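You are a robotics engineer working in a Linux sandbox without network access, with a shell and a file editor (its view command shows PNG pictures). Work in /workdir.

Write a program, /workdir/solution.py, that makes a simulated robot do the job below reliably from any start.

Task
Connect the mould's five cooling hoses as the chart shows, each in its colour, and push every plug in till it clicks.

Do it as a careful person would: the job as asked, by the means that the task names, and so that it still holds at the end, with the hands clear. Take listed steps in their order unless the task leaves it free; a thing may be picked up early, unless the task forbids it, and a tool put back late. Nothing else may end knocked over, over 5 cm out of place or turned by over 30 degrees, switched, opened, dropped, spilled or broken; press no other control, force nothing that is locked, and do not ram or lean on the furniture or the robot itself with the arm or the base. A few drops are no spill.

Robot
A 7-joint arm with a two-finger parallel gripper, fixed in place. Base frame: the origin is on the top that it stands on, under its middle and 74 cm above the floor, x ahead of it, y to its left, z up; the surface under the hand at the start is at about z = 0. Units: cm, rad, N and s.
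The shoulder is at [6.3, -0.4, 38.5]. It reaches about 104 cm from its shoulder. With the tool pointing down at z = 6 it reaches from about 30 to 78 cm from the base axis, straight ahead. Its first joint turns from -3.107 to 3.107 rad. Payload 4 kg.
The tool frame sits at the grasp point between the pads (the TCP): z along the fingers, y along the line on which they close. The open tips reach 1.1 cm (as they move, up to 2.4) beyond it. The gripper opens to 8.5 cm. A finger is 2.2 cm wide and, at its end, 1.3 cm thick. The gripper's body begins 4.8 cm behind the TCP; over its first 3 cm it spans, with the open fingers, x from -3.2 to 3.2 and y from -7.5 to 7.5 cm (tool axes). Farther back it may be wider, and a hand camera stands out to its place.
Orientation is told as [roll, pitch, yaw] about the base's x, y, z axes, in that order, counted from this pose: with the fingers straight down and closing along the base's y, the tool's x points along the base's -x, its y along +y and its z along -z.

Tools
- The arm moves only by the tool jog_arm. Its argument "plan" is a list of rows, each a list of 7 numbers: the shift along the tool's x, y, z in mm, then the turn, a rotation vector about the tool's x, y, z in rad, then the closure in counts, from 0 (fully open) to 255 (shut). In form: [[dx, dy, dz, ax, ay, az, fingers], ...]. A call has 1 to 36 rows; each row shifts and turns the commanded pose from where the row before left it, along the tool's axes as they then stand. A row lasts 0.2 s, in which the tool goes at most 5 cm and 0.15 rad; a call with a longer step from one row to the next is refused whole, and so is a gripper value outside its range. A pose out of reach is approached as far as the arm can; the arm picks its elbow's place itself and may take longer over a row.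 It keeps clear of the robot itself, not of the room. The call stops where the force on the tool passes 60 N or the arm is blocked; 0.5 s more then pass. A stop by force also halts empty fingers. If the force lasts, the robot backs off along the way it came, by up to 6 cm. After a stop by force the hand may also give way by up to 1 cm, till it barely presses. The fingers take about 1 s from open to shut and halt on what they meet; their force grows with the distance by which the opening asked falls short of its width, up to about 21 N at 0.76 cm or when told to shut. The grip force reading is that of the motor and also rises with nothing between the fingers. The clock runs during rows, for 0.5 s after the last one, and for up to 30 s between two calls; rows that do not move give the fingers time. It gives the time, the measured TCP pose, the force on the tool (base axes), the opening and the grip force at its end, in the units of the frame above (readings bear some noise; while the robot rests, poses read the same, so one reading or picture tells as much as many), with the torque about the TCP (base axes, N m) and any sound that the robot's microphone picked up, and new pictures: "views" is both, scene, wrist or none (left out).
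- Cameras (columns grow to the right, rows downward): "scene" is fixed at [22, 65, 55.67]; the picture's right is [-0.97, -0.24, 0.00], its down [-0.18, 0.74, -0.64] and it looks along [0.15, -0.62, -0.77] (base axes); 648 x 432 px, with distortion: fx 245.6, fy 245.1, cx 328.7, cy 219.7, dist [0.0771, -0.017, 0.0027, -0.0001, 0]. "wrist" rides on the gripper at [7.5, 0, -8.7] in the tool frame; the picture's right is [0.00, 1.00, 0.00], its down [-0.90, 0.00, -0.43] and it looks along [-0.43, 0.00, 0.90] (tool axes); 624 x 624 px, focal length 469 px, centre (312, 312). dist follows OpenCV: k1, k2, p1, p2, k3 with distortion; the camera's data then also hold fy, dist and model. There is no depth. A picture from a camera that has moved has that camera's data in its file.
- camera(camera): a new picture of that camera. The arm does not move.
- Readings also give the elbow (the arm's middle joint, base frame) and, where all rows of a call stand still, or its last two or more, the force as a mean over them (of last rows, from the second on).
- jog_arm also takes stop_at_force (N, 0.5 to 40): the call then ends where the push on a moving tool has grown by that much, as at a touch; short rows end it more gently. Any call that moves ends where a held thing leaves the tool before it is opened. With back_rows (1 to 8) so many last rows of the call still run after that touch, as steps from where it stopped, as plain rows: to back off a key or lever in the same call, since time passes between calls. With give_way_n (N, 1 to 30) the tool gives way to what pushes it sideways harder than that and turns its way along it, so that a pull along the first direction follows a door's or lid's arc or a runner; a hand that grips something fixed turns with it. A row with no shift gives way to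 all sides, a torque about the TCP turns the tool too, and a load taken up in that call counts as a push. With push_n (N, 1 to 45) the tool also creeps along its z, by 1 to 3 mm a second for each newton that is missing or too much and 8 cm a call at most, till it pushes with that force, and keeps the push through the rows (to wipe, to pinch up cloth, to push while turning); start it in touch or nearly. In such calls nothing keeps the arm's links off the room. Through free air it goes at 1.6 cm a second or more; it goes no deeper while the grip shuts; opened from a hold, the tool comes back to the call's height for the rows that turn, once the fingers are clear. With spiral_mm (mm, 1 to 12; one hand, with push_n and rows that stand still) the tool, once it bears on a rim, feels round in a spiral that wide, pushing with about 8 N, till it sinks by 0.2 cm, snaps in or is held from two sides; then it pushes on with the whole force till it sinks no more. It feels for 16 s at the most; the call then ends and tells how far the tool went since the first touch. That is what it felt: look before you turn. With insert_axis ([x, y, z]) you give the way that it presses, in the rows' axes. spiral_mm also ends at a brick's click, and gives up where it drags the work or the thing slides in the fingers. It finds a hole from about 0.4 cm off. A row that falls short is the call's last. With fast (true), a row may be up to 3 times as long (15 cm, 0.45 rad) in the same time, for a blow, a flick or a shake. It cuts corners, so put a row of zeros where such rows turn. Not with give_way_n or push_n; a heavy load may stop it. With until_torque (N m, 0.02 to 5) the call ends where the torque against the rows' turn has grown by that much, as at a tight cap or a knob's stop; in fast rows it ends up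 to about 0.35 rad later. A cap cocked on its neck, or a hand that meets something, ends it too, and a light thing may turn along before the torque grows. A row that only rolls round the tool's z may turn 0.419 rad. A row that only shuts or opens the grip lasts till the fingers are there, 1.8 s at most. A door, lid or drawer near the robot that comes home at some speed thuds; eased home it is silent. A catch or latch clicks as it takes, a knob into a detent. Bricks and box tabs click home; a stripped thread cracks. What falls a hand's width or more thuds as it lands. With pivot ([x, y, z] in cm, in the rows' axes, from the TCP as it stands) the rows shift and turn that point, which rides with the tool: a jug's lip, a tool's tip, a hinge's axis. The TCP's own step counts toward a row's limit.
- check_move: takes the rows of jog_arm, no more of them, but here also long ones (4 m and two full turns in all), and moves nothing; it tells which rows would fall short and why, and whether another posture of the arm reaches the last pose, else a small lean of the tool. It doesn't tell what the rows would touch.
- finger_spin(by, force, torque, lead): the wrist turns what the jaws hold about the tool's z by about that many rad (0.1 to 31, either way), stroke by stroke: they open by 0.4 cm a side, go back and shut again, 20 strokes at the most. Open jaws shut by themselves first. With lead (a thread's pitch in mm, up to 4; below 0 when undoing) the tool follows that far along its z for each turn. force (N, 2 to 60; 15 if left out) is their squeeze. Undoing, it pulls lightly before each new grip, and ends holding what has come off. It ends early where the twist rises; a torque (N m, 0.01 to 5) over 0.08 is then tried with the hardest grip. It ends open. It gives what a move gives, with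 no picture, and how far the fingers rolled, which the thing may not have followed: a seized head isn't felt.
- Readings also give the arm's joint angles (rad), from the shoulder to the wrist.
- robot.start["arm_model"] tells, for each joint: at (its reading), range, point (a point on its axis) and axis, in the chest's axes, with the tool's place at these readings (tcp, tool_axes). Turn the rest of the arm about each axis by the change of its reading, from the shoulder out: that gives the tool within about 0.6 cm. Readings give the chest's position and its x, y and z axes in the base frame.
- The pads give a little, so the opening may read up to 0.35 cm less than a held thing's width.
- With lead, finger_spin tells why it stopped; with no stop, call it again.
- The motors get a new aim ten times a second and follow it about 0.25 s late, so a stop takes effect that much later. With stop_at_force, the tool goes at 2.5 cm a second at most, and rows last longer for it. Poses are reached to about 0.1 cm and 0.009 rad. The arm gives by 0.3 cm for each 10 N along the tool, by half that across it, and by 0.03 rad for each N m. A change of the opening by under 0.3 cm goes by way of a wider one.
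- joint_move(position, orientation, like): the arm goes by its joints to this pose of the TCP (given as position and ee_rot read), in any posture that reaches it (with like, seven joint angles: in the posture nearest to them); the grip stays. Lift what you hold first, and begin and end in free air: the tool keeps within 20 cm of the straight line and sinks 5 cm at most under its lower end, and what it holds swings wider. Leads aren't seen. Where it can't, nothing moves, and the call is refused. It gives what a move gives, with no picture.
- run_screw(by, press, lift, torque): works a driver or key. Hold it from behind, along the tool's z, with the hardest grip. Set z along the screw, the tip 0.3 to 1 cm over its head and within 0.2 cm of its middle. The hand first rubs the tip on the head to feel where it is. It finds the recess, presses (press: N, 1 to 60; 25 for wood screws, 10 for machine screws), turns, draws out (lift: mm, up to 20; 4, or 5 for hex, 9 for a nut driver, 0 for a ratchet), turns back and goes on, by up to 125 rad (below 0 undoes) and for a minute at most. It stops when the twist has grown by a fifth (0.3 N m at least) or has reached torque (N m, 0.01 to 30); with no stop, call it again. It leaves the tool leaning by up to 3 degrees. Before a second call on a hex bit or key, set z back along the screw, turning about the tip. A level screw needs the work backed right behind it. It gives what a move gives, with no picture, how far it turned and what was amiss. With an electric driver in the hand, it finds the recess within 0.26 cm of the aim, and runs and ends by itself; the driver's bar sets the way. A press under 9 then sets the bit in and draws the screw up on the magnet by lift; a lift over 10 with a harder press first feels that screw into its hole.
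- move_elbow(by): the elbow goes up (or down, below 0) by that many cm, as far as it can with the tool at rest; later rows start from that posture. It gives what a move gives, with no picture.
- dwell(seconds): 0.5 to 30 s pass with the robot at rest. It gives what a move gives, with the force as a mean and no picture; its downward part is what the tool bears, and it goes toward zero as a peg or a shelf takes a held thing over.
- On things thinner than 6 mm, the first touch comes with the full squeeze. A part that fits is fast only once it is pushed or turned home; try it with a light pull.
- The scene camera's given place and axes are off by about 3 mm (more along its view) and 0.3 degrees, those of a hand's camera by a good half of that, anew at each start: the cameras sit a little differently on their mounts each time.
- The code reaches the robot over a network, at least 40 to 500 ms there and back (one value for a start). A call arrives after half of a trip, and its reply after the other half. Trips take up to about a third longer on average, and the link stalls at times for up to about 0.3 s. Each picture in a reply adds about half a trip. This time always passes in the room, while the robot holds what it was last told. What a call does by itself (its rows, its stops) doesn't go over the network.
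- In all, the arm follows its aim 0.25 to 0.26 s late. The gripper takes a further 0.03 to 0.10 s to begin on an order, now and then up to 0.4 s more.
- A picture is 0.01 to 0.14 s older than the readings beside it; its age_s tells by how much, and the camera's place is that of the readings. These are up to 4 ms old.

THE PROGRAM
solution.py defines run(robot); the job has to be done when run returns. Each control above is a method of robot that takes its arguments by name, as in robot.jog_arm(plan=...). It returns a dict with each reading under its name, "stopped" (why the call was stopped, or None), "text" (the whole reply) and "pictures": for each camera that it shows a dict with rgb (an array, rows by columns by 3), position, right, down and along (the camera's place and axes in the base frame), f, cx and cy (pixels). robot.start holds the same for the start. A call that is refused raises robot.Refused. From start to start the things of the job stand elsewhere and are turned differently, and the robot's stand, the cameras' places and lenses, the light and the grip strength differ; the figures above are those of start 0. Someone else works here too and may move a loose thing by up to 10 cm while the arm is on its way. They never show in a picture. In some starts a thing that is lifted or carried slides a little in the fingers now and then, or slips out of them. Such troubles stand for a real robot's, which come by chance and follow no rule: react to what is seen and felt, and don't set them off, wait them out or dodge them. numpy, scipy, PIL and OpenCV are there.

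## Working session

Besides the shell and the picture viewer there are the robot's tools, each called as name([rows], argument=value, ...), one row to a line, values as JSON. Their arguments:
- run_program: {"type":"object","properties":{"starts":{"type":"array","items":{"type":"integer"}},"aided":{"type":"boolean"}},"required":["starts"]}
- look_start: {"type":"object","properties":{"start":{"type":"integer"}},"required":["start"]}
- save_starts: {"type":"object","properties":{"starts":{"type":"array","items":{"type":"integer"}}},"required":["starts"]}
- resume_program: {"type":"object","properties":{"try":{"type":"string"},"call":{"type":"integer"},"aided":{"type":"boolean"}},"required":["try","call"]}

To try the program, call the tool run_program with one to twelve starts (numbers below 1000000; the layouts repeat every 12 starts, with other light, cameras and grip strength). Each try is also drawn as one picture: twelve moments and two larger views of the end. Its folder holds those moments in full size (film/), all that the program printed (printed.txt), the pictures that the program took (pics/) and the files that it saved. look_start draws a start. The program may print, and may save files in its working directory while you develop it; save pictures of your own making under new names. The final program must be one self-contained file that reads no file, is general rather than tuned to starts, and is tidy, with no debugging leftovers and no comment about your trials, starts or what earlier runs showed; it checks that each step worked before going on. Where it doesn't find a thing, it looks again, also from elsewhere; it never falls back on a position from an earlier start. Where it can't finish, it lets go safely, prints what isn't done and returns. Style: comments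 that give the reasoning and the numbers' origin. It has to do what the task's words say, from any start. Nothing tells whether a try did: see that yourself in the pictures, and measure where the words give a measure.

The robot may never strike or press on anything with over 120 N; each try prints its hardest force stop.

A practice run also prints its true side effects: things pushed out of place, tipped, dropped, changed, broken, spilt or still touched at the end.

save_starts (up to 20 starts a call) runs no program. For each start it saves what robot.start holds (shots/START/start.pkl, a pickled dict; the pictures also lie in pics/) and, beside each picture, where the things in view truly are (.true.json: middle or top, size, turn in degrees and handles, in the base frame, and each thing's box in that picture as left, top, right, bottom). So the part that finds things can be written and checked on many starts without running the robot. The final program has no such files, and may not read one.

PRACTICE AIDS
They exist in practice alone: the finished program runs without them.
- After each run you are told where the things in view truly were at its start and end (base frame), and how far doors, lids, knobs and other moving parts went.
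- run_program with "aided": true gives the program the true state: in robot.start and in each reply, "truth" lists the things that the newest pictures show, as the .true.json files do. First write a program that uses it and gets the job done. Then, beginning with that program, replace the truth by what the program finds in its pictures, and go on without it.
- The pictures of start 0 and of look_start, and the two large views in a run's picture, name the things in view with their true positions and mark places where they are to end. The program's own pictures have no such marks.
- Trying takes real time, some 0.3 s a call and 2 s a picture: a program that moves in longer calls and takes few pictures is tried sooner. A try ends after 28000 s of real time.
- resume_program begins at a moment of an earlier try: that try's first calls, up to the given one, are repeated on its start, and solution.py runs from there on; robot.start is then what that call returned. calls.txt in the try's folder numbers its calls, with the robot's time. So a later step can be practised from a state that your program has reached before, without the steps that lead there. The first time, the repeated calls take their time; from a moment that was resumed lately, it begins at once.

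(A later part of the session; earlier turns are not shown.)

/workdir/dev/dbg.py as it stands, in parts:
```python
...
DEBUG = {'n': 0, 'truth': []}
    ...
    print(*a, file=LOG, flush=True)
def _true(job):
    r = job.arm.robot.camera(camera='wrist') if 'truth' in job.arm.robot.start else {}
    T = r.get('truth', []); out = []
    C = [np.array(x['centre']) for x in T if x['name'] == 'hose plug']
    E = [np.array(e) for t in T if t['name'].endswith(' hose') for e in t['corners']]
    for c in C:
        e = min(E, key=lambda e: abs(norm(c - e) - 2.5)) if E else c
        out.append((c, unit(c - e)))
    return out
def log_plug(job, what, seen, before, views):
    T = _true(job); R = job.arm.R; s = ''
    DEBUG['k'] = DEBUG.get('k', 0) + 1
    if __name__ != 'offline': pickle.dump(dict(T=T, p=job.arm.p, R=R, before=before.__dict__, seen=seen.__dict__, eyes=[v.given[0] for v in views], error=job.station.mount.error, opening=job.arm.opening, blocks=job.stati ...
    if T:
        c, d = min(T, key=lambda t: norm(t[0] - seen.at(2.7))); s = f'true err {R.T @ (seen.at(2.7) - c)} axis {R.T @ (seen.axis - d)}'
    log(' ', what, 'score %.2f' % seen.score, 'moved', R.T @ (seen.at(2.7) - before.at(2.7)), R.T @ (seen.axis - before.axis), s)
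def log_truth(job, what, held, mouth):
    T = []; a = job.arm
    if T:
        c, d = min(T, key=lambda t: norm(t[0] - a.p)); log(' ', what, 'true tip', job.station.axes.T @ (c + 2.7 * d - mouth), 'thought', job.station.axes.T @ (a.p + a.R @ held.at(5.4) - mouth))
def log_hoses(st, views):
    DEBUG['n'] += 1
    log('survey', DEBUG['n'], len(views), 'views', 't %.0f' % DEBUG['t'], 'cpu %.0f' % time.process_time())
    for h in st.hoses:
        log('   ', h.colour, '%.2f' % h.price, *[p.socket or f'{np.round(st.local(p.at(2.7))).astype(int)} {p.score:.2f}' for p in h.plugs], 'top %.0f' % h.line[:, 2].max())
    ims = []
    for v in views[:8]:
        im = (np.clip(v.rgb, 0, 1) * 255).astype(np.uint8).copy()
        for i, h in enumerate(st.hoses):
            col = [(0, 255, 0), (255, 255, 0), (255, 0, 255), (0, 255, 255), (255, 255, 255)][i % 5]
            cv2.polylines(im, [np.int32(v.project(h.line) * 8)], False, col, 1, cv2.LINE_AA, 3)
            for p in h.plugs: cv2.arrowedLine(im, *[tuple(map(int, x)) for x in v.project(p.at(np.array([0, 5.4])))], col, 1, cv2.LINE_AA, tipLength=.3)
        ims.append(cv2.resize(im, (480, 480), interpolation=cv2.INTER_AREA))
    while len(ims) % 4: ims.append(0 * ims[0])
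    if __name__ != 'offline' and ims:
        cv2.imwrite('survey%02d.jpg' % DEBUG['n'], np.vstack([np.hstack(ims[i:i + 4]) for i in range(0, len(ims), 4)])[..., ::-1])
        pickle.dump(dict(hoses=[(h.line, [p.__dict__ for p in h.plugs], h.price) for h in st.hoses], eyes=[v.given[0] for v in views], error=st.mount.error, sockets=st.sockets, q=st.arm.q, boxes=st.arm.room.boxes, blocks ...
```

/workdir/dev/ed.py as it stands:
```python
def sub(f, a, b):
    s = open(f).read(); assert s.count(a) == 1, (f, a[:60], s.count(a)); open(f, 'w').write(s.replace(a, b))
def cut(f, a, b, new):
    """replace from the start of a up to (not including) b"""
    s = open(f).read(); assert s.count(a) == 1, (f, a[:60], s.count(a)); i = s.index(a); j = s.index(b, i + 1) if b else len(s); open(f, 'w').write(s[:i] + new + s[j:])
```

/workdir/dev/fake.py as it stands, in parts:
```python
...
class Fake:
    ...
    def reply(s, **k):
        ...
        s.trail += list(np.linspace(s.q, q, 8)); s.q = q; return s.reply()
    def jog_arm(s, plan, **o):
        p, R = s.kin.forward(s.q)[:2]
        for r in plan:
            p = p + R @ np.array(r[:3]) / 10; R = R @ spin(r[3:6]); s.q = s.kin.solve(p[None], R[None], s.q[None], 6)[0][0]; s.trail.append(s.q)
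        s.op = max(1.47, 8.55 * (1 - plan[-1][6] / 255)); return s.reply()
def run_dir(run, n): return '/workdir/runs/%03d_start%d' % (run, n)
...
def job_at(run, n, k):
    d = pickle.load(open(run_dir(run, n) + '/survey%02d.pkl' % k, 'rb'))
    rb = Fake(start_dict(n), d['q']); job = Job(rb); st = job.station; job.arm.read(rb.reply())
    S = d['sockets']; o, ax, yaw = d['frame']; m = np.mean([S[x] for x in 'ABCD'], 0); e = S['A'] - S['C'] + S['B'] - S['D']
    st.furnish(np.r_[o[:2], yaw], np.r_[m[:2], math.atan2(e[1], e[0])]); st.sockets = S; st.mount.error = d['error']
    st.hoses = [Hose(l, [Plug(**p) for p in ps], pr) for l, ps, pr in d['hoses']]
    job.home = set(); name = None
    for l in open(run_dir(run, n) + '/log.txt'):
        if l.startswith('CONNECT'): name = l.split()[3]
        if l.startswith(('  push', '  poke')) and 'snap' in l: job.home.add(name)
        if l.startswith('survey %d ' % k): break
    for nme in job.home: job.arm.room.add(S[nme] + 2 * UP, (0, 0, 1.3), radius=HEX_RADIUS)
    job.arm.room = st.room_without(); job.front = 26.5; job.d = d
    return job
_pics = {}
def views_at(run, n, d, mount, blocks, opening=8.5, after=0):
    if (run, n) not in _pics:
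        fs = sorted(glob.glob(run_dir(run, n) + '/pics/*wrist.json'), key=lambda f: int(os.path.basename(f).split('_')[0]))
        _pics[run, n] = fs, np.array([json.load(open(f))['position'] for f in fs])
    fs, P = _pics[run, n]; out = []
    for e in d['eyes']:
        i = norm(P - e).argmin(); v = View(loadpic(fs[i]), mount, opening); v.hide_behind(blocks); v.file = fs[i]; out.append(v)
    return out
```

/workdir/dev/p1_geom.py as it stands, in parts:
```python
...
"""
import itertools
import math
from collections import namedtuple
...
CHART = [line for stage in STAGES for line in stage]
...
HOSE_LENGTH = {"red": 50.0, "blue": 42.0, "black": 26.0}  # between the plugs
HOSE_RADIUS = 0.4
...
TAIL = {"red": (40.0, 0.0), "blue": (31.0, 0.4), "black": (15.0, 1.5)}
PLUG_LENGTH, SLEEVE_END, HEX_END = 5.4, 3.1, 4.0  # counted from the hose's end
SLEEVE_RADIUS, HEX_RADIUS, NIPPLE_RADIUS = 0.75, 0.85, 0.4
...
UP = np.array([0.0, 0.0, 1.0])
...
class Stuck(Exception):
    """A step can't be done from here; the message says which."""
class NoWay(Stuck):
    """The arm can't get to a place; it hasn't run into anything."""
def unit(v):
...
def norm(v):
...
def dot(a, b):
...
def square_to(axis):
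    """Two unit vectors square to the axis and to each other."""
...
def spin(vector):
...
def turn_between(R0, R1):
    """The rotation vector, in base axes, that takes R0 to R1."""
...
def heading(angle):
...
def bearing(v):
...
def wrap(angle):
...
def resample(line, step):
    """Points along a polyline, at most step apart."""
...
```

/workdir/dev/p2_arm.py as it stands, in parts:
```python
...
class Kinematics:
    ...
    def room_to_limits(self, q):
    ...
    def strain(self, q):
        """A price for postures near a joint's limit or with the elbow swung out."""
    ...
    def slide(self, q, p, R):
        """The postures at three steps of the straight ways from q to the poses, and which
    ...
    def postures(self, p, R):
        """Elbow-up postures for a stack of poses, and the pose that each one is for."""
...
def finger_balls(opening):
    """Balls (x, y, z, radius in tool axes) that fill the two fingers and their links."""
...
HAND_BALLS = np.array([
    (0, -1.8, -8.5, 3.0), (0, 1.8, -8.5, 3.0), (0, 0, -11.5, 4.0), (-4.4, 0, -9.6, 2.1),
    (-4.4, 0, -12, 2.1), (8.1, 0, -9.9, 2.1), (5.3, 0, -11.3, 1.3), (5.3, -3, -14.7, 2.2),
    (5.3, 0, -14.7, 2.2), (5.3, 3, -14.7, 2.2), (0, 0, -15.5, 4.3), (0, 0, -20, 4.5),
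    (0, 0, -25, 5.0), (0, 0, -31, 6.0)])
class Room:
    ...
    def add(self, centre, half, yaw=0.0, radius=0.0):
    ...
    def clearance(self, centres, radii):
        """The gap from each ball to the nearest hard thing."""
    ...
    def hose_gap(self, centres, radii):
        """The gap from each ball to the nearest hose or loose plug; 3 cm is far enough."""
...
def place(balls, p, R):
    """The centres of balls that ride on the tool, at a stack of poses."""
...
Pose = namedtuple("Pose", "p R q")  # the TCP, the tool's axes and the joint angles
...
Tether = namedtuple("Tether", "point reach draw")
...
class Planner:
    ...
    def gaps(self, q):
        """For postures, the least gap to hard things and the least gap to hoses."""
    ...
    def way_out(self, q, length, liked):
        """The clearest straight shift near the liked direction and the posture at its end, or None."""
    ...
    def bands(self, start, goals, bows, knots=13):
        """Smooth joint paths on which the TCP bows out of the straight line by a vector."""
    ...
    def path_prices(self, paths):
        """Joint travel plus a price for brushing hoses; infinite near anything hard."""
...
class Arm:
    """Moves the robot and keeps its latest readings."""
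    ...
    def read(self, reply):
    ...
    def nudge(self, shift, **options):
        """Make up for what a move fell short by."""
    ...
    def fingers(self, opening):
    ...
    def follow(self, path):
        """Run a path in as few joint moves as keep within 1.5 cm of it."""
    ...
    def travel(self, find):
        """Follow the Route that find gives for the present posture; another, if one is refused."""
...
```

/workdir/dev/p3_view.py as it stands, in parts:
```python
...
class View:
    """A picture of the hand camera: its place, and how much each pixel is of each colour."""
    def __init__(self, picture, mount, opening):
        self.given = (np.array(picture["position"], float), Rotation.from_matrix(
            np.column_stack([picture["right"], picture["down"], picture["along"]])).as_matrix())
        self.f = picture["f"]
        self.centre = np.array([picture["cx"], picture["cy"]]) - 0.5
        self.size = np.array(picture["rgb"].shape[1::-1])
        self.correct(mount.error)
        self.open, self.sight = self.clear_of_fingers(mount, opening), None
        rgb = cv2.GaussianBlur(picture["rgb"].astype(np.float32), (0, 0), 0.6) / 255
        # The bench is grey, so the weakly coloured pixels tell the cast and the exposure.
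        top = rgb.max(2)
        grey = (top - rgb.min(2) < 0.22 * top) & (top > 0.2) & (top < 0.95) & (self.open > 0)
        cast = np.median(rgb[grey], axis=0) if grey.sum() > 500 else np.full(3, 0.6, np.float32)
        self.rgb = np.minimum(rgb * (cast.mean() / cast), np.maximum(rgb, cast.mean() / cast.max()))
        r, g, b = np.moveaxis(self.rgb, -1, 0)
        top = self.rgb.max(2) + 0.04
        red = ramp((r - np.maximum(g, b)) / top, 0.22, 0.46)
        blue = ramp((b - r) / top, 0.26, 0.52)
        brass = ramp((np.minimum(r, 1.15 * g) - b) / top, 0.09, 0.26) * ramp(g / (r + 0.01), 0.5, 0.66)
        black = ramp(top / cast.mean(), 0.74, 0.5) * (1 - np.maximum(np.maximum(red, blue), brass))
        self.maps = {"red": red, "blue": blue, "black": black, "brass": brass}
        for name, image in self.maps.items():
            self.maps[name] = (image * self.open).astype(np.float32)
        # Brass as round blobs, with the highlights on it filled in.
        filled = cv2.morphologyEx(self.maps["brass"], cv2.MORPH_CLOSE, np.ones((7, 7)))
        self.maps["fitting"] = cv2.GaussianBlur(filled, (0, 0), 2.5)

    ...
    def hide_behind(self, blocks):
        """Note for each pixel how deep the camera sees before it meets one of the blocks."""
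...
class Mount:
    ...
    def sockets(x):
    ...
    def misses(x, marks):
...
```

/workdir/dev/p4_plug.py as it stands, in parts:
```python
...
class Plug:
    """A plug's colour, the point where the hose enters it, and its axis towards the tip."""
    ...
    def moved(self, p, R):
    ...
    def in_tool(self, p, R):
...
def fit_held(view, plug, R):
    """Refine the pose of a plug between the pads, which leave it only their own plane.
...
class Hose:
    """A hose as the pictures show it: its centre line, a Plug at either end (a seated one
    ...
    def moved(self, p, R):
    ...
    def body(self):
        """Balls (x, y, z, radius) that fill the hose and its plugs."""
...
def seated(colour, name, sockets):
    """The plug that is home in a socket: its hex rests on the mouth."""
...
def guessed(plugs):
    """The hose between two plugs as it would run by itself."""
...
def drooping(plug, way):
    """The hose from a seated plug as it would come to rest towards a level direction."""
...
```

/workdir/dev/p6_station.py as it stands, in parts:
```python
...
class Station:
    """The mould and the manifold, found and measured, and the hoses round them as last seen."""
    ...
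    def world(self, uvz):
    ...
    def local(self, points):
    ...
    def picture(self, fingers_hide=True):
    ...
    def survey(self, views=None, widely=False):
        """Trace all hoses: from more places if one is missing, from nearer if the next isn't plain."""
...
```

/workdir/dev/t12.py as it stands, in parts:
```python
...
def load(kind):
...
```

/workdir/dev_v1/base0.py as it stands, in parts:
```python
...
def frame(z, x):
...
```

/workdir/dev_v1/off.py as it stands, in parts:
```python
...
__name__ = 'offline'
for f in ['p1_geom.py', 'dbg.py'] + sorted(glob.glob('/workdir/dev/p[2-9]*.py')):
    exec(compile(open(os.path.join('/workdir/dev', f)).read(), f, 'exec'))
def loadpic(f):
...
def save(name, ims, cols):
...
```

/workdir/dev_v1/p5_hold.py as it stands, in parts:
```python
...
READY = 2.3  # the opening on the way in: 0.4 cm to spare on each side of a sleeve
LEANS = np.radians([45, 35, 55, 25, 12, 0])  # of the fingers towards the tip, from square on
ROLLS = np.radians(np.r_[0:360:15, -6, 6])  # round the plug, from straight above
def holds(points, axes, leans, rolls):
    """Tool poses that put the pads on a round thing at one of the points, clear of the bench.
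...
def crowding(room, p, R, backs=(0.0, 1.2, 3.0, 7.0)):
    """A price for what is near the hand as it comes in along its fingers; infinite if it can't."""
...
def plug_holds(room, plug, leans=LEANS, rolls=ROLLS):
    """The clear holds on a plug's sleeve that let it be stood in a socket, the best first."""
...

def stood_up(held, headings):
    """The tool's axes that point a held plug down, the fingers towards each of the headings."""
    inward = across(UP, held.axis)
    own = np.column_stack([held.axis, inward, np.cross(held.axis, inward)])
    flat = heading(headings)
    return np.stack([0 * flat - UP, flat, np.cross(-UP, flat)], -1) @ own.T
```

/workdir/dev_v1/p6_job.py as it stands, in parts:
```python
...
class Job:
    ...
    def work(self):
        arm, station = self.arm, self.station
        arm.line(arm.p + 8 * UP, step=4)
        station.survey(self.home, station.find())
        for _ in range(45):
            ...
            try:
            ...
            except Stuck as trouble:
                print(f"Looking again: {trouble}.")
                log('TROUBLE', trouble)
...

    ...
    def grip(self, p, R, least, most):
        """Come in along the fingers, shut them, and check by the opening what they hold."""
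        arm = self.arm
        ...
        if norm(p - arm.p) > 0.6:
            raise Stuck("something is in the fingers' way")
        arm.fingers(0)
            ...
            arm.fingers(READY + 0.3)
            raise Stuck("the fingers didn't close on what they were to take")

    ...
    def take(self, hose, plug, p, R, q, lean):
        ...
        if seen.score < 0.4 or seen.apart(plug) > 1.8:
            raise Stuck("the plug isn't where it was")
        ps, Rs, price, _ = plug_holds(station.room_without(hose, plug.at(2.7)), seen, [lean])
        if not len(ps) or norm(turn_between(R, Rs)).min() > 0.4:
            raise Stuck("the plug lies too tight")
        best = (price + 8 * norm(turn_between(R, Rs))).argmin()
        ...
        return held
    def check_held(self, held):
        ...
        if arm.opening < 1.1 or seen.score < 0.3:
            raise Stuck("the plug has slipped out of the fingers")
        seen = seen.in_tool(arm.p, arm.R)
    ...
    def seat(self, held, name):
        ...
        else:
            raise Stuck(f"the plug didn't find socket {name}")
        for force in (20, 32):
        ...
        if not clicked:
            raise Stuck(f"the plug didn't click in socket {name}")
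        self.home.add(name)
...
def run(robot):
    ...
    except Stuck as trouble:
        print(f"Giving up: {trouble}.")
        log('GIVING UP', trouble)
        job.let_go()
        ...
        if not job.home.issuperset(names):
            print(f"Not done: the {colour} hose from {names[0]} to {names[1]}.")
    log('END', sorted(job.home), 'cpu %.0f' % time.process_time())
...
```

```bash
cd /workdir/dev; cat > p7_plan.py <<'EOF'


# ---------------------------------------------------------------- choosing the next move

DEPTH = PLUG_LENGTH - HEX_END  # of a seated nipple
# A plug to take and the socket for it. risk is the part of the price that moving the hose first could save.
Connect = namedtuple("Connect", "price risk hose end name hold lean")
# A hose to take at one Pose, lift by rise and lay down at another.
Shift = namedtuple("Shift", "price hose hold rise drop tether")


def reachable(planner, p, R, price):
    """Postures for poses that the hand can come to along its fingers, their pose's index and price."""
    kin = planner.kin
    q, owner = kin.postures(p, R) if len(p) else (np.zeros((0, 7)), np.zeros(0, int))
    if not len(q):
        return q, owner, price[owner]
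    steps, good = kin.slide(q, (p - 7 * R[:, :, 2])[owner], R[owner])
    good &= (kin.room_to_limits(q) > 0.12) & (planner.gaps(steps[:, -1])[0] > 0.8)
    return q[good], owner[good], (price[owner] + kin.strain(q))[good]


def distinct(q, price, count):
    """The indices of the cheapest postures that aren't much alike."""
    kept = []
    for i in np.argsort(price):
        if len(kept) < count and np.isfinite(price[i]) and all(norm(q[i] - q[k]) > 0.6 for k in kept):
            kept.append(i)
    return kept


def way_in(planner, hold):
    """For Arm.travel: the way to 7 cm short of a hold."""
    return lambda start: planner.route(start, hold.p[None] - 7 * hold.R[:, 2], hold.R[None], near=hold.q)


class Carriage:
    """The ways in which a plug, held so, can be brought upright before its socket.

    legs holds for each way the postures to go through, prices their prices, and falls the
    direction in which the hose will then leave the socket."""

    def __init__(self, station, hose, end, name, held):
        far, mouth, kin = hose.plugs[1 - end], station.sockets[name], station.arm.kin
        # The short hose hangs clear of the bench from its first plug; the long ones drag their tails.
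        hangs = not hose.seated and HOSE_LENGTH[hose.colour] < 30
        reach = HOSE_LENGTH[hose.colour] - 3 if hose.seated else np.inf
        self.planner = station.planner(PLUG_GRIP, hose, held, Tether(far.back, reach, 0.1 if hangs else 1.0))
        side = np.radians(np.arange(15, 166, 15))  # where the hand stands; the front is at 90 degrees
        R = stood_up(held, station.yaw + side + math.pi)
        tip, outward = held.at(PLUG_LENGTH), heading(station.yaw + side)
        if hangs:  # it falls to where its plug last leant: make that in front of the mould, off the hand
            falls = heading(station.yaw + np.radians(np.where(side < 1.5, 128, 52)))
        else:
            falls = unit((far.back - mouth) * [1, 1, 0]) + 0 * outward
        # A hose that leaves on the hand's side comes to lie on the fingers; a whole arch rises above them.
        apart = np.arccos(np.clip(dot(outward, falls), -1, 1))
        price = (0.4 if hose.seated else 1.0) * (2.5 * np.maximum(0, 1.5 - apart) + 6 * np.maximum(0, 0.7 - apart))
        price += 0.8 * np.abs(side - math.pi / 2) + self.tightness(mouth - R @ tip, R)
        clear = np.flatnonzero(np.isfinite(price))
        q, owner, price = reachable(self.planner, (mouth - R @ tip)[clear], R[clear], price[clear])
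        owner, legs, good = clear[owner], [], True
        # The plug is measured again 7 cm before the socket, where its hose doesn't hide it.
        stops = [(mouth + 2 * UP + 7 * outward, R)]
        if hangs:
            stops.append((mouth + 8 * UP + 10 * outward, spin(0.55 * np.cross(UP, falls)) @ R))
        for at, R in stops if len(q) else ():
            steps, reached = kin.slide(q, (at - R @ tip)[owner], R[owner])
            q, good = steps[:, -1], good & reached & (self.planner.gaps(steps)[0].min(1) > 0.3)
            legs.insert(0, q)
        self.legs = np.stack(legs, 1)[good] if legs else np.zeros((0, 1, 7))
        self.prices, self.falls = (price[good], falls[owner[good]]) if legs else (price, falls[:0])

    def tightness(self, p, R):
        """A price for what is near the hand as it pushes the plug in and leaves it."""
        balls, room = np.r_[finger_balls(READY), HAND_BALLS], self.planner.room
        stops = np.stack([p - DEPTH * UP, p + UP, p + UP - 3.5 * R[:, :, 2], p + UP - 7 * R[:, :, 2]], 1)
        centres = place(balls, stops, R[:, None])
        hard = (room.clearance(centres, balls[:, 3]) + 0.6 * (balls[:, 3] < 0.7)).min((1, 2))
        soft = room.hose_gap(centres, balls[:, 3]).min((1, 2))
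        return np.where(hard > 0.3, 2 * np.maximum(0, 0.8 - hard) + 0.8 * np.maximum(0, 1 - soft), np.inf)

    def route(self, start):
        return self.planner.plan(start, self.legs[:, 0], self.prices)

    def start(self, q):
        """The lift from the posture in which the plug is taken and the Route from there, or None."""
        lift = self.planner.way_out(q, 9, UP)
        route = lift and self.route(lift[1])
        return route and (lift[0], route)


class Chooser:
    """Weighs what can be done next. Whatever it gives has a clear way from beginning to end."""

    def __init__(self, station):
        self.station, self.kin = station, station.arm.kin
        self.misses = []  # (what, where) of the holds tried since a plug was last seated

    def missed(self, what, point):
        return sum(norm(point - where) < 2 for kind, where in self.misses if kind == what)

    def choose(self):
        station, due = self.station, self.station.due()
        shifts = sum(kind == "shift" for kind, _ in self.misses)
        # A loose hose on the blocks would be caught under the arches, so it is taken off first.
        for hose in station.hoses if len(station.home) % 2 == 0 and shifts < 2 else ():
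            move = not hose.seated and hose.price < SURE + 0.1 and station.astray(hose) and self.shift(hose)
            if move:
                return move
        best = self.connect(due)
        if best is None or best.risk > 3.5 + 1.5 * shifts:
            hoses = {id(hose): hose for hose, _ in due}.values()
            move = min(filter(None, map(self.shift, hoses)), key=lambda move: move.price, default=None)
            if move and (best is None or move.price + 1 < best.risk):
                return move
        if best is None:
            raise Stuck("no plug can be reached" if due else "the next hose isn't to be seen")
        return best

    # Seating a plug.

    def connect(self, due):
        """The cheapest Connect, or None. Ways are worked out only as long as they can still win."""
        plans, best = [], None
        for hose, names in due:
            # The tail of a hose that is begun mustn't be mixed up with a plug of its twin.
            twins = sum(line[0] == hose.colour and not self.station.home.issuperset(line[1:]) for line in CHART) > 1
            if hose.price < (SURE + 0.05 if hose.seated and twins else SURE + 0.2):
                plans += [plan for end in range(hose.seated, 2) if hose.plugs[end].score > 0
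                          for plan in self.holds_for(hose, end, names)]
        planner = self.station.planner(READY)
        for least, plan, carriage in sorted(plans, key=lambda entry: entry[0])[:24]:
            if best and least > best.price - 0.5:
                break
            start = carriage.start(plan.hold.q)
            log('  prove', plan.hose.colour, plan.end, plan.name, 'least %.1f risk %.1f' % (least, plan.risk), start and 'total %.1f' % (plan.price + start[1].price))
            if start and (best is None or plan.price + start[1].price < best.price):
                if way_in(planner, plan.hold)(self.station.arm.q):
                    best = plan._replace(price=plan.price + start[1].price)
        return best

    def holds_for(self, hose, end, names):
        """For good holds on a plug: the least whole price, the Connect without its way, the Carriage."""
        station, plug = self.station, hose.plugs[end]
        p, R, price, lean = plug_holds(station.room(hose, plug.at(2.7)), plug)
        q, owner, price = reachable(station.planner(READY), p[:24], R[:24], price[:24])
        price = price + 3.0 * self.missed("connect", plug.at(2.7)) + 6 * max(0.0, hose.price - 0.35)
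        for name in names if len(q) else ():
            extra, least, carriages = self.aftermath(hose, end, name), np.full(len(q), np.inf), {}
            for value in np.unique(lean[owner]):
                some = np.flatnonzero(lean[owner] == value)
                carriage = carriages[value] = Carriage(station, hose, end, name, plug.in_tool(p[owner[some[0]]], R[owner[some[0]]]))
                if len(carriage.legs):
                    least[some] = (0.6 * norm(q[some, None] - carriage.legs[:, 0]) + carriage.prices).min(1)
            for i in distinct(q, price + least, 7):
                k = owner[i]
                plan = Connect(price[i] + extra, price[i] + 0.3 * extra, hose, end, name, Pose(p[k], R[k], q[i]), lean[k])
                yield plan.price + least[i], plan, carriages[lean[k]]

    def prospect(self, room, plug):
        """The price of the best hold that the arm would have on a plug; 6 if it had none."""
        p, R, price, _ = plug_holds(room, plug, LEANS[[0, 3, 5]], ROLLS[:24:2])
        return min([6.0, *reachable(self.station.planner(READY), p[:5], R[:5], price[:5])[2]])

    def aftermath(self, hose, end, name):
        """A price for what seating a hose's first plug does to its tail and to other hoses."""
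        if hose.seated:
            return 0.0
        station, far, mouth = self.station, hose.plugs[1 - end], self.station.sockets[name]
        line, price = resample(hose.line, 0.3), 0.0
        for other in station.hoses:
            if other is not hose and not other.seated:
                apart, index = cKDTree(line[:, :2]).query(resample(other.line, 0.3)[:, :2])
                over = (resample(other.line, 0.3)[:, 2] - line[index, 2])[apart < 0.4]
                price += 2.0 * (len(over) > 0 and over.max() > 0.3)  # it would be lifted along
        if HOSE_LENGTH[hose.colour] < 30:
            return price
        # A tail that has to be pushed may buckle and end anywhere; one that is drawn follows.
        way, along = (far.back - mouth) * [1, 1, 0], unit((far.back - hose.plugs[end].back) * [1, 1, 0])
        price += 0.25 * max(0.0, TAIL[hose.colour][0] - way @ along - 3)
        tail = drooping(seated(hose.colour, name, station.sockets), unit(way)).plugs[1]
        over_edge = max(0.0, station.local(tail.at(PLUG_LENGTH))[1] - station.edge - 1)
        return price + 0.6 * self.prospect(station.room(hose), tail) + 0.7 * over_edge

    # Moving a hose so that its plugs lie free.

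    def layings(self, hose):
        """(price, turn, Hose) for the best places to lay a hose down, the cheapest first.

        A hose with a seated plug is swung round that plug, a loose one is laid along the bench."""
        station, room, spine = self.station, self.station.room(hose), hose.spine()
        flat = hose.plain and not station.astray(hose)
        if hose.seated:
            pivot = hose.plugs[0].back
            way = unit((spine[round(hose.shown * (len(spine) - 1))] - pivot) * [1, 1, 0])
            shape = hose if flat else drooping(hose.plugs[0], way)
            now = wrap(bearing(way) - station.yaw - math.pi / 2)  # counted from the front
            motions = [(turn, pivot) for turn in np.radians(np.arange(-78, 79, 6)) - now if abs(turn) > 0.08 or not flat]
        else:
            middle, length = len(spine) // 2, HOSE_LENGTH[hose.colour]
            pivot = spine[middle] * [1, 1, 0]
            way = unit(((spine[-1] - spine[0]) if flat else spine[middle + 1] - spine[middle - 1]) * [1, 1, 0])
            ends = [Plug(hose.colour, pivot + 0.8 * UP + sign * length / 2 * way, sign * way) for sign in (-1, 1)]
            shape = hose if flat else guessed(ends)
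            square = wrap(2 * (station.yaw - bearing(way))) / 2
            motions = [(square + turn, station.world((u, v, 0))) for turn in (0, 0.15, -0.15)
                       for u in (-18, -11, -4) for v in (11, 14, 17, 20, 23)]
        rated = []
        for turn, at in motions:
            new = shape.moved(at - spin(UP * turn) @ pivot, spin(UP * turn))
            v = station.local(new.body()[:, :3])[:, 1]
            price = 0.03 * new.plugs[1].apart(shape.plugs[1]) + max(0.0, v.max() - station.edge + 1)
            price += 0.0 if hose.seated else 0.5 * max(0.0, 9 - v.min())
            for plug in new.plugs[hose.seated:] if price < 6 else ():
                # It won't land exactly there, so the places to either side count too.
                for side in (-1.5, 0, 1.5):
                    near = plug.moved(side * square_to(plug.axis)[0], np.eye(3))
                    price += min([6.0, *plug_holds(room, near, LEANS[[0, 3]], ROLLS[:24:3])[2]]) / 5 / (2 - hose.seated)
            rated.append((price, turn, new))
        rated = [(price + 0.4 * np.mean([self.prospect(room, plug) for plug in new.plugs[hose.seated:]]), turn, new)
                 for price, turn, new in sorted(rated, key=lambda entry: entry[0])[:8]]
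        return sorted(rated, key=lambda entry: entry[0])

    def shift(self, hose):
        """The best Shift for a hose, or None."""
        station, spine = self.station, hose.spine()
        room, planner = station.room(hose), station.planner(READY)
        usable = np.arange(6 * hose.seated, round(hose.shown * (len(spine) - 1)) + (1 if hose.shown == 1 else -1))
        if not len(usable):
            return None
        # A thin hose turns to fit the pads, so they may be set askew to keep the hand off a block.
        index, sign, askew = (grid.ravel() for grid in np.meshgrid(usable, (-1, 1), (0, -0.5, 0.5)))
        axes = sign[:, None] * (spin(askew[:, None] * UP) @ unit(np.gradient(spine, axis=0))[index, :, None])[..., 0]
        p, R, which, lean, _ = holds(spine[index], axes, LEANS[[0, 3, 5]], ROLLS[:24:3])
        index, astray = index[which], station.astray(hose)
        # The farther from the pinch, the more a plug lags behind.
        lag = STRIDE * (len(spine) - 1 - index if hose.seated else 0.6 * np.abs(index - len(spine) / 2))
        price = crowding(room, p, R) + 0.15 * lag + np.abs(askew[which]) + 0.5 * lean + 2 * self.missed("shift", p)
        order = [i for i in np.argsort(price) if price[i] < np.inf][:200]
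        p, R, price, index = p[order], R[order], price[order], index[order]
        for worth, turn, new in self.layings(hose)[:4] if order else ():
            p1, R1 = new.spine()[index] + (p - spine[index]) @ spin(UP * turn).T, spin(UP * turn) @ R
            p1[:, 2] = np.maximum(p1[:, 2], 1.1 - place(finger_balls(READY), 0 * p1, R1)[..., 2].min(1))
            total = price + np.minimum(crowding(room, p1 + UP, R1), 9)
            best = np.argsort(total)[:30]
            q, owner, total = reachable(planner, p[best], R[best], total[best])
            if not len(q):
                continue
            owner = best[owner]
            steps, good = self.kin.slide(q, p1[owner], R1[owner])
            good &= planner.gaps(steps[:, -1])[0] > 0
            for k in distinct(q, np.where(good, total, np.inf), 5):
                i = owner[k]
                # 5 cm clear the other hoses; from behind the blocks the tail has to pass over them.
                rise = max(5.0, 28 - p[i, 2]) if astray else 5.0
                tether = Tether(hose.plugs[0].back, STRIDE * index[i] - 4, 1.0) if hose.seated else None
                while tether and rise > 4 and norm(p[i] + rise * UP - tether.point) > tether.reach:
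                    rise -= 1
                move = Shift(worth + 0.3 * total[k], hose, Pose(p[i], R[i], q[k]), rise, Pose(p1[i], R1[i], steps[k, -1]), tether)
                if self.way_over(move, q[k]) and way_in(planner, move.hold)(station.arm.q):
                    log('  shift', hose.colour, 'price %.1f %.1f' % (worth, total[k]), 'turn %.0f rise %.0f' % (math.degrees(turn), rise), station.local(p[i]), '->', station.local(p1[i]))
                    return move
        return None

    def way_over(self, move, q):
        """A Shift's lift from the posture q and, for Arm.travel, its way on from there; or None."""
        planner, (p, R, near) = self.station.planner(HOSE_GRIP, move.hose, tether=move.tether), move.drop

        def find(start):
            return planner.route(start, p[None] + min(move.rise, 10) * UP, R[None], near=near)

        lift = planner.way_out(q, move.rise, UP)
        return lift and find(lift[1]) and (lift[0], find)
EOF
cat > p8_job.py <<'EOF'


# ---------------------------------------------------------------- the work

class Job:
    PATIENCE = 9  # moves in a row that seat no plug

    def __init__(self, robot):
        self.arm = Arm(robot)
        self.station = Station(self.arm)
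        self.chooser = Chooser(self.station)
        self.taken = None  # for a plug in the fingers: the Pose at which it was taken, and its Planner

    def work(self):
        arm, station = self.arm, self.station
        arm.line(arm.p + 8 * UP, step=4)
        station.survey(station.find())
        most = idle = troubles = 0
        while len(station.home) < 2 * len(CHART):
            if idle >= self.PATIENCE:
                raise Stuck("the work doesn't get on")
            try:
                move = self.chooser.choose()
                (self.connect if isinstance(move, Connect) else self.shift)(move)
                troubles = 0
            except (Stuck, arm.robot.Refused) as trouble:
                print(f"Looking again: {trouble}.")
                log('TROUBLE', trouble); log_scene(self)
                self.let_go()
                troubles += 1
            idle, most = (0 if len(station.home) > most else idle + 1), max(most, len(station.home))
            station.survey(widely=troubles > 1)

    def grip(self, p, R, least, most):
        """Come in along the fingers, shut them, and check by the opening what they hold."""
        arm = self.arm
        arm.line(p - 3 * R[:, 2], R, stop_at_force=12)
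        if not arm.stopped:
            arm.line(p, R, step=0.35, rest=1, stop_at_force=8)
        if not arm.stopped and norm(p - arm.p) > 0.07:
            arm.nudge(p - arm.p, stop_at_force=8)
        log('  at grip', arm.R.T @ (arm.p - p), arm.stopped)
        if norm(p - arm.p) > 0.6:
            raise Stuck("something is in the fingers' way")
        arm.fingers(0)
        log('  opening', arm.opening)
        if not least < arm.opening < most:
            raise Stuck("the fingers didn't close on what they were to take")

    def shift(self, move):
        """Take a hose and lay it down elsewhere."""
        arm = self.arm
        log('SHIFT', move.hose.colour)
        self.chooser.misses.append(("shift", move.hold.p))
        arm.fingers(READY)
        arm.travel(way_in(self.station.planner(READY), move.hold))
        self.grip(move.hold.p, move.hold.R, 0.4, 1.9)
        way = self.chooser.way_over(move, arm.q)
        if not way:
            raise NoWay("there is no clear way for the hose")
        self.lift(way[0])
        arm.travel(way[1])
        arm.line(move.drop.p, move.drop.R, step=1.0, stop_at_force=6)
        self.release()

    def lift(self, shift):
        """A hose weighs under 1 N, so 15 N mean that it is caught."""
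        self.arm.line(self.arm.p + shift, step=1.0, stop_at_force=15)
        if self.arm.stopped:
            raise Stuck(f"the lift was stopped: {self.arm.stopped}")

    def release(self):
        """Open a little, so as to catch nothing beside the fingers, and draw them back."""
        arm = self.arm
        self.taken = None
        arm.fingers(READY + 0.5)
        arm.line(arm.p - 7 * arm.R[:, 2])

    def connect(self, move):
        """Take a plug, carry it to its socket and seat it."""
        arm, station, (_, _, hose, end, name, _, _) = self.arm, self.station, move
        log('CONNECT', hose.colour, end, name, 'price %.1f risk %.1f lean %.0f' % (move.price, move.risk, math.degrees(move.lean)))
        self.chooser.misses.append(("connect", hose.plugs[end].at(2.7)))
        held = self.take(move)
        carriage = Carriage(station, hose, end, name, held)
        start = carriage.start(arm.q)
        if not start:
            raise NoWay(f"there is no clear way to socket {name}")
        self.taken = (Pose(arm.p, arm.R, arm.q), carriage.planner)
        self.lift(start[0])
        way = arm.travel(carriage.route).index
        for posture in carriage.legs[way, 1:]:
            arm.read(arm.robot.dwell(seconds=2.0))  # the hanging hose swings to its side
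            arm.follow(np.linspace(arm.q, posture, 5))
        outward, fall = -unit(arm.R[:, 2] * [1, 1, 0]), carriage.falls[way]
        log('  side %.0f fall %.0f' % tuple(np.degrees(wrap(bearing(np.array([outward, fall])) - station.yaw))))
        self.seat(self.check_held(held), held, name)
        log_scene(self)
        station.home.add(name)
        self.chooser.misses.clear()
        plug = seated(hose.colour, name, station.sockets)
        station.hoses.remove(hose)
        station.hoses.append(guessed([hose.plugs[0], plug]) if hose.seated else drooping(plug, fall))
        self.release()
        # The hose may lie on the hand, which therefore leaves level and away from it.
        self.withdraw(10, outward + 0.2 * UP - 0.9 * (fall - outward * (fall @ outward)) / max(0.3, norm(np.cross(fall, outward))))
        log_scene(self)

    def withdraw(self, length, liked):
        way = self.station.planner(self.arm.opening).way_out(self.arm.q, length, liked)
        if way:
            self.arm.line(self.arm.p + way[0])

    def take(self, move):
        """Measure a plug from two places near it, grip it, and give its pose in the tool's frame."""
        arm, station, (p, R, q), plug = self.arm, self.station, move.hold, move.hose.plugs[move.end]
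        roll, back = (grid.ravel() for grid in np.meshgrid([0.45, -0.45, 0.28, -0.28], [9.0, 14.0]))
        rolled = spin(roll[:, None] * plug.axis)
        aside = plug.back + rolled @ (p - plug.back) - back[:, None] * (rolled @ R[:, 2])
        planner, views = station.planner(READY), []
        arm.fingers(READY)
        with contextlib.suppress(NoWay):  # one picture will do, if less well
            arm.travel(lambda start: planner.route(start, aside, rolled @ R, 0.1 * back - 3 * np.abs(roll), q))
            views.append(station.picture())
        arm.travel(way_in(planner, move.hold))
        views.append(station.picture())
        seen = fit_plug(views, plug, FINE)
        log_plug(self, 'close', seen, plug, views)
        if seen.score < 0.4 or seen.apart(plug) > 1.8:
            raise Stuck("the plug isn't where it was")
        ps, Rs, price, _ = plug_holds(station.room(move.hose, plug.at(2.7)), seen, [move.lean])
        if not len(ps) or norm(turn_between(R, Rs)).min() > 0.4:
            raise Stuck("the plug lies too tight")
        best = (price + 8 * norm(turn_between(R, Rs))).argmin()
        # The sleeve reads 1.4 to 1.55 cm; more is the hex or a plug gripped askew.
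        self.grip(ps[best], Rs[best], 1.25, 1.66)
        return centred(seen.in_tool(arm.p, arm.R))

    def check_held(self, held):
        """The held plug as it sits now: it may have slid."""
        arm = self.arm
        view = self.station.picture(fingers_hide=False)
        seen = fit_held(view, held.moved(arm.p, arm.R), arm.R)
        log_plug(self, 'held', seen, held.moved(arm.p, arm.R), [view])
        if arm.opening < 1.1 or seen.score < 0.3:
            raise Stuck("the plug has slipped out of the fingers")
        return centred(seen.in_tool(arm.p, arm.R))

    def seat(self, held, proper, name):
        """Push the held plug into its socket till it clicks, and try it; proper is the hold as planned."""
        arm, mouth = self.arm, self.station.sockets[name]
        inward = unit(arm.R[:, 2] * [1, 1, 0])
        R = stood_up(held, bearing(inward[None]))[0]

        def tip():
            return arm.p + arm.R @ held.at(PLUG_LENGTH) - mouth

        def push(length, force):
            arm.line(arm.p - length * UP, step=0.1, stop_at_force=force)
            log('  push', force, tip(), arm.heard, bool(arm.stopped))
            return "snap" in arm.heard

        arm.line(mouth + 1.5 * UP - R @ held.at(PLUG_LENGTH), R, step=1.5)
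        # The picture leaves the tip's place along the fingers least sure, so feel along that line.
        for along in (0.0, -0.22, 0.22, -0.44, 0.44, -0.7, 0.7):
            aim = along * inward + 0.4 * UP
            if tip()[2] < 0.2:
                arm.line(arm.p + (0.4 - tip()[2]) * UP, R, step=0.6)
            arm.line(arm.p + aim - tip(), R, step=0.6)
            arm.nudge((aim - tip()) * [1, 1, 0])
            clicked = push(1.5, 9)
            if clicked or tip()[2] < -0.45:
                break
        else:
            raise Stuck(f"the plug didn't find socket {name}")
        # The catch takes at 13 to 17 N.
        clicked = clicked or push(2.4, 20) or push(2.4, 32)
        if not clicked:
            # It jams if it sits askew in the fingers. The socket holds it upright while they take it anew.
            depth, held, R = min(-tip()[2], 1.0), proper, stood_up(proper, bearing(inward[None]))[0]
            arm.fingers(READY)
            arm.line(mouth - depth * UP - R @ held.at(PLUG_LENGTH), R, step=0.3, rest=1, stop_at_force=8)
            arm.fingers(0)
            log('  regrip', arm.opening)
            if arm.opening < 1.1 or not (push(2.4, 20) or push(2.4, 32)):
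                raise Stuck(f"the plug didn't click in socket {name}")
        # A locked plug holds the hand back; a loose one comes out with under 2 N.
        arm.line(arm.p + 1.5 * UP, step=0.1, stop_at_force=5)
        log('  pull', tip(), arm.heard, arm.stopped)
        if not arm.stopped or arm.opening < 1.1:
            raise Stuck(f"the plug isn't locked in socket {name}")

    def let_go(self):
        """Lay a held plug back where it was taken, open the fingers and take the hand away."""
        arm = self.arm
        if self.taken and arm.opening > 0.4:
            (p, R, q), planner = self.taken
            with contextlib.suppress(Stuck):
                if norm(arm.p - p) > 10:
                    arm.line(arm.p + 3 * UP, step=0.3, stop_at_force=8)
                    if arm.stopped:
                        raise Stuck("the plug is held fast")
                    arm.travel(lambda start: planner.route(start, p[None] + 8 * UP, R[None], near=q))
                arm.line(p + 0.3 * UP, R, step=1.0, stop_at_force=6)
        self.taken = None
        if arm.closure == 255:
            arm.fingers(READY + 0.5)
        if arm.p[2] < 28:
            self.withdraw(8, -arm.R[:, 2])


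def run(robot):
    job = Job(robot)
    try:
        job.work()
    except (Stuck, robot.Refused) as trouble:
        print(f"Giving up: {trouble}.")
        log('GIVING UP', trouble)
        job.let_go()
    for colour, *names in CHART:
        if not job.station.home.issuperset(names):
            print(f"Not done: the {colour} hose from {names[0]} to {names[1]}.")
    log('END', sorted(job.station.home), 'cpu %.0f' % time.process_time())
EOF
python3 - <<'EOF'
from ed import *
sub('p1_geom.py', 'import itertools\n', 'import contextlib\nimport itertools\n')
sub('p5_hold.py', "LEANS = ", "PLUG_GRIP, HOSE_GRIP = 2 * SLEEVE_RADIUS, 2 * HOSE_RADIUS\nLEANS = ")
sub('p5_hold.py', "def stood_up(", '''def centred(held):
    """A plug in the tool's frame, brought into the plane between the pads as they do."""
    return Plug(held.colour, held.back * [1, 0, 1], held.axis * [1, 0, 1])


def stood_up(''')
sub('dbg.py', "def _true(job):", '''def log_reply(arm, reply):
    DEBUG['calls'] = DEBUG.get('calls', 0) + 1
    if arm.heard and 'snap' not in arm.heard: log('HEARD', arm.heard, 'at', reply['time'])
    if arm.stopped and 'force on the tool changed' not in arm.stopped: log('STOPPED', arm.stopped, 'at', reply['time'])
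    DEBUG['t'] = reply['time']
def log_scene(job):
    if __name__ == 'offline': return
    DEBUG['s'] = DEBUG.get('s', 0) + 1
    cv2.imwrite('scene%02d.jpg' % DEBUG['s'], job.arm.robot.camera(camera='scene')['pictures']['scene']['rgb'][..., ::-1]); log('  scene', DEBUG['s'], 't %.0f' % DEBUG['t'])
def _true(job):''')
cut('dbg.py', 'def log_truth', 'def log_hoses', '')
sub('dbg.py', "eyes=[v.given[0] for v in views], error=job.station.mount.error", "eyes=[np.r_[v.given[0], v.given[1].ravel()] for v in views], ages=[v.age for v in views], error=job.station.mount.error")
sub('dbg.py', "h.price) for h in st.hoses], eyes=[v.given[0] for v in views], error=st.mount.error, sockets=st.sockets, q=st.arm.q, boxes=st.arm.room.boxes, blocks=st.blocks.boxes, frame=(st.origin, st.axes, st.yaw), bows=st.arm.bows)", "h.price, h.shown) for h in st.hoses], eyes=[np.r_[v.given[0], v.given[1].ravel()] for v in views], ages=[v.age for v in views], error=st.mount.error, sockets=st.sockets, q=st.arm.q, home=st.home, edge=st.edge, blocks=st.blocks.boxes, frame=(st.origin, st.axes, st.yaw))")
sub('dbg.py', "'%.2f' % h.price,", "'%.2f' % h.price + ('' if h.shown == 1 else ' shown %.2f' % h.shown),")
sub('dbg.py', "for v in views[:8]:", "for v in views[:12]:")
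sub('p3_view.py', '''        self.f = picture["f"]
''', '''        self.f = picture["f"]
        self.age = picture.get("age_s")  # DEBUG
''')
cut('fake.py', "    st.hoses = [Hose(l,", "_pics = {}", '''    st.hoses = [Hose(h[0], [Plug(**p) for p in h[1]], *h[2:]) for h in d['hoses']]
    name = None
    for l in open(run_dir(run, n) + '/log.txt'):
        if l.startswith('CONNECT'): name = l.split()[3]
        if l.startswith(('  push', '  poke')) and 'snap' in l: st.home.add(name)
        if l.startswith('survey %d ' % k): break
    st.home = d.get('home', st.home); st.edge = d.get('edge', 26.5); job.d = d
    return job
''')
sub('fake.py', "    def jog_arm(s, plan, **o):", "    def dwell(s, seconds): return s.reply()\n    def jog_arm(s, plan, **o):")
cut('fake.py', "    for e in d['eyes']:", None, '''    for k, e in enumerate(d['eyes']):
        far = norm(P - e[:3]) + (np.abs(A - d['ages'][k]) if d.get('ages') and d['ages'][k] is not None else 0)
        i = far.argmin(); v = View(loadpic(fs[i]), mount, opening); v.hide_behind(blocks); v.file = fs[i]; out.append(v)
    return out
''')
sub('fake.py', "np.array([json.load(open(f))['position'] for f in fs])\n    fs, P = ", "np.array([json.load(open(f))['position'] for f in fs]), np.array([json.load(open(f)).get('age_s', 0) for f in fs])\n    fs, P, A = ")
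EOF
cat > t8.py <<'EOF'
exec(open('/workdir/dev/fake.py').read())
import sys
Station.picture = lambda s, **k: None
fit_plug = lambda v, p, st: Plug(p.colour, p.back, p.axis, .9)
Job.check_held = lambda s, h: h
Job.seat = lambda s, h, p, n: None
log_plug = lambda *a: None
_log = log; V = '-v' in sys.argv; args = [a for a in sys.argv[1:] if a != '-v']
log = lambda *a: None if str(a[0]).startswith(('  at', '  open') + (() if V else ('  prove',))) else _log(*a, '|') if V else print(*a, end=' | ')
cases = [tuple(map(int, a.split(','))) for a in args]
for run, n, k in cases:
    job = job_at(run, n, k); st = job.station; print(run, n, k, ''.join(sorted(st.home)), end=' : '); t = time.process_time()
    try:
        move = job.chooser.choose(); t1 = time.process_time() - t; (job.connect if isinstance(move, Connect) else job.shift)(move)
        print('ok %.1fs' % t1, job.arm.robot.n, 'calls')
    except Stuck as e:
        tb = traceback.extract_tb(e.__traceback__); print('FAIL', e, [(f.name, f.lineno) for f in tb][1:], '%.1fs' % (time.process_time() - t))
EOF
OMP_NUM_THREADS=1 python3 t8.py -v 13,1,1 13,1,5; OMP_NUM_THREADS=1 python3 t8.py 13,2,1 13,3,1 13,4,1 13,5,1 13,6,1 13,7,1 13,8,1 13,9,1 13,11,1
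```

```text
13 1 1  :   prove red 0 D least 4.3 risk 0.6 total 7.3 |
  prove red 0 D least 4.5 risk 0.9 total 4.5 |
CONNECT red 0 D price 4.5 risk 0.9 lean 45 |
  side 105 fall 19 |
ok 9.5s 15 calls
13 1 5  :   prove blue 1 B least 5.0 risk 1.0 total 5.0 |
  prove blue 1 B least 5.4 risk 1.0 total 14.0 |
  prove blue 1 B least 5.9 risk 1.5 total 7.1 |
  prove blue 1 B least 6.2 risk 1.8 total 6.2 |
  prove blue 1 B least 6.2 risk 1.8 total 6.5 |
  prove blue 0 3 least 6.8 risk 1.2 total 6.9 |
  prove blue 1 B least 6.9 risk 1.3 total 6.9 |
  prove blue 1 B least 6.9 risk 1.6 total 6.9 |
  prove blue 1 B least 7.1 risk 1.4 total 7.9 |
  prove blue 0 3 least 7.2 risk 1.5 total 7.2 |
  prove blue 0 3 least 7.3 risk 1.5 total 7.4 |
CONNECT blue 0 3 price 7.4 risk 1.5 lean 45 |
  side 90 fall 142 |
ok 10.6s 20 calls
13 2 1  : CONNECT blue 0 B price 2.4 risk 0.1 lean 45 |   side 120 fall 39 | ok 9.0s 15 calls
13 3 1  : CONNECT blue 1 3 price 3.5 risk 0.4 lean 45 |   side 75 fall 141 | ok 10.9s 20 calls
13 4 1  : CONNECT red 0 D price 2.5 risk 0.3 lean 45 |   side 120 fall 32 | ok 10.6s 15 calls
13 5 1  : CONNECT blue 1 3 price 3.0 risk 0.1 lean 45 |   side 75 fall 136 | ok 10.7s 18 calls
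13 6 1  : CONNECT blue 0 3 price 3.1 risk 0.6 lean 45 |   side 75 fall 150 | ok 11.8s 19 calls
13 7 1  : CONNECT blue 0 B price 2.8 risk 0.1 lean 45 |   side 120 fall 32 | ok 8.8s 15 calls
13 8 1  : CONNECT red 1 5 price 3.4 risk 0.5 lean 45 |   side 60 fall 147 | ok 10.5s 18 calls
13 9 1  : CONNECT blue 0 B price 4.0 risk 1.2 lean 25 |   side 105 fall 34 | ok 7.4s 17 calls
13 11 1  :   shift blue price 1.4 0.0 turn 68 rise 19 [0.98 8.48 9.01] -> [-18.35  20.     3.01] | SHIFT blue | ok 3.7s 13 calls
```

```bash
cd /workdir/dev; cat > t14.py <<'EOF'
exec(open('/workdir/dev/fake.py').read())
job = job_at(13, 1, 5); st = job.station; ch = job.chooser
plans = [p for hose, names in st.due() for end in (0, 1) for p in ch.holds_for(hose, end, names)]
pl = st.planner(READY)
print('q', job.arm.q, st.local(job.arm.p), pl.gaps(job.arm.q))
for least, plan, car in sorted(plans, key=lambda e: e[0])[:5]:
    h = plan.hold; steps, good = pl.kin.slide(h.q, h.p[None] - 7 * h.R[:, 2], h.R[None])
    g = steps[0, -1]; print('goal', g, good, h.p, pl.gaps(g))
    paths = pl.bands(job.arm.q, np.tile(g, (7, 1)), pl.bows); print(pl.path_prices(paths)); print(pl.gaps(paths)[0].min(1), pl.gaps(paths)[0].argmin(1))
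EOF
OMP_NUM_THREADS=1 python3 t14.py
```

```text
q [ 1.38  0.8  -0.59  0.96 -2.78 -1.82 -1.84] [-22.18  25.47  36.18] (np.float64(2.0187034606933594), np.float64(3.0))
goal [ 1.05  1.38 -0.61  1.    0.24  1.58  2.53] [ True] [ 7.01 40.06  2.57] (np.float64(5.210471669848949), np.float64(3.0))
[inf inf inf inf inf inf inf]
[ -1.53  -5.97 -10.58 -13.9   -1.51  -0.12 -12.32] [ 8  8  9  9  8  4 10]
goal [ 1.55  1.35  0.62  1.03  2.39 -1.76  0.02] [ True] [ 7.01 40.06  2.57] (np.float64(2.985480308532715), np.float64(3.0))
[inf inf inf inf inf inf inf]
[ -8.36  -8.18 -10.02 -13.03  -6.46  -3.81  -9.92] [18 18  8  8 10  4  6]
goal [ 1.3   1.28  0.01  1.02  2.86 -1.59 -0.28] [ True] [ 7.01 40.06  2.57] (np.float64(5.21047166986018), np.float64(3.0))
[inf inf inf inf inf inf inf]
[ -7.56  -7.23  -8.3  -10.24  -4.15  -3.05  -9.37] [18 17  8  8  4  4  6]
goal [ 1.01  1.09 -0.65  1.51  0.39  1.09  2.33] [ True] [ 6.73 39.71  2.73] (np.float64(6.553256794633647), np.float64(3.0))
[inf inf inf inf inf inf inf]
[ -2.64  -7.14 -12.74 -15.03  -2.21  -0.38 -12.86] [10 10 10  9  8  4 10]
goal [ 1.3   1.28  0.01  1.02 -0.28  1.59  2.87] [ True] [ 7.01 40.06  2.57] (np.float64(5.210471669849156), np.float64(3.0))
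[inf inf inf inf inf inf inf]
[ -3.37  -7.22 -11.03 -14.    -3.9   -2.07 -13.17] [ 8 10 10  9  8  8  9]
```

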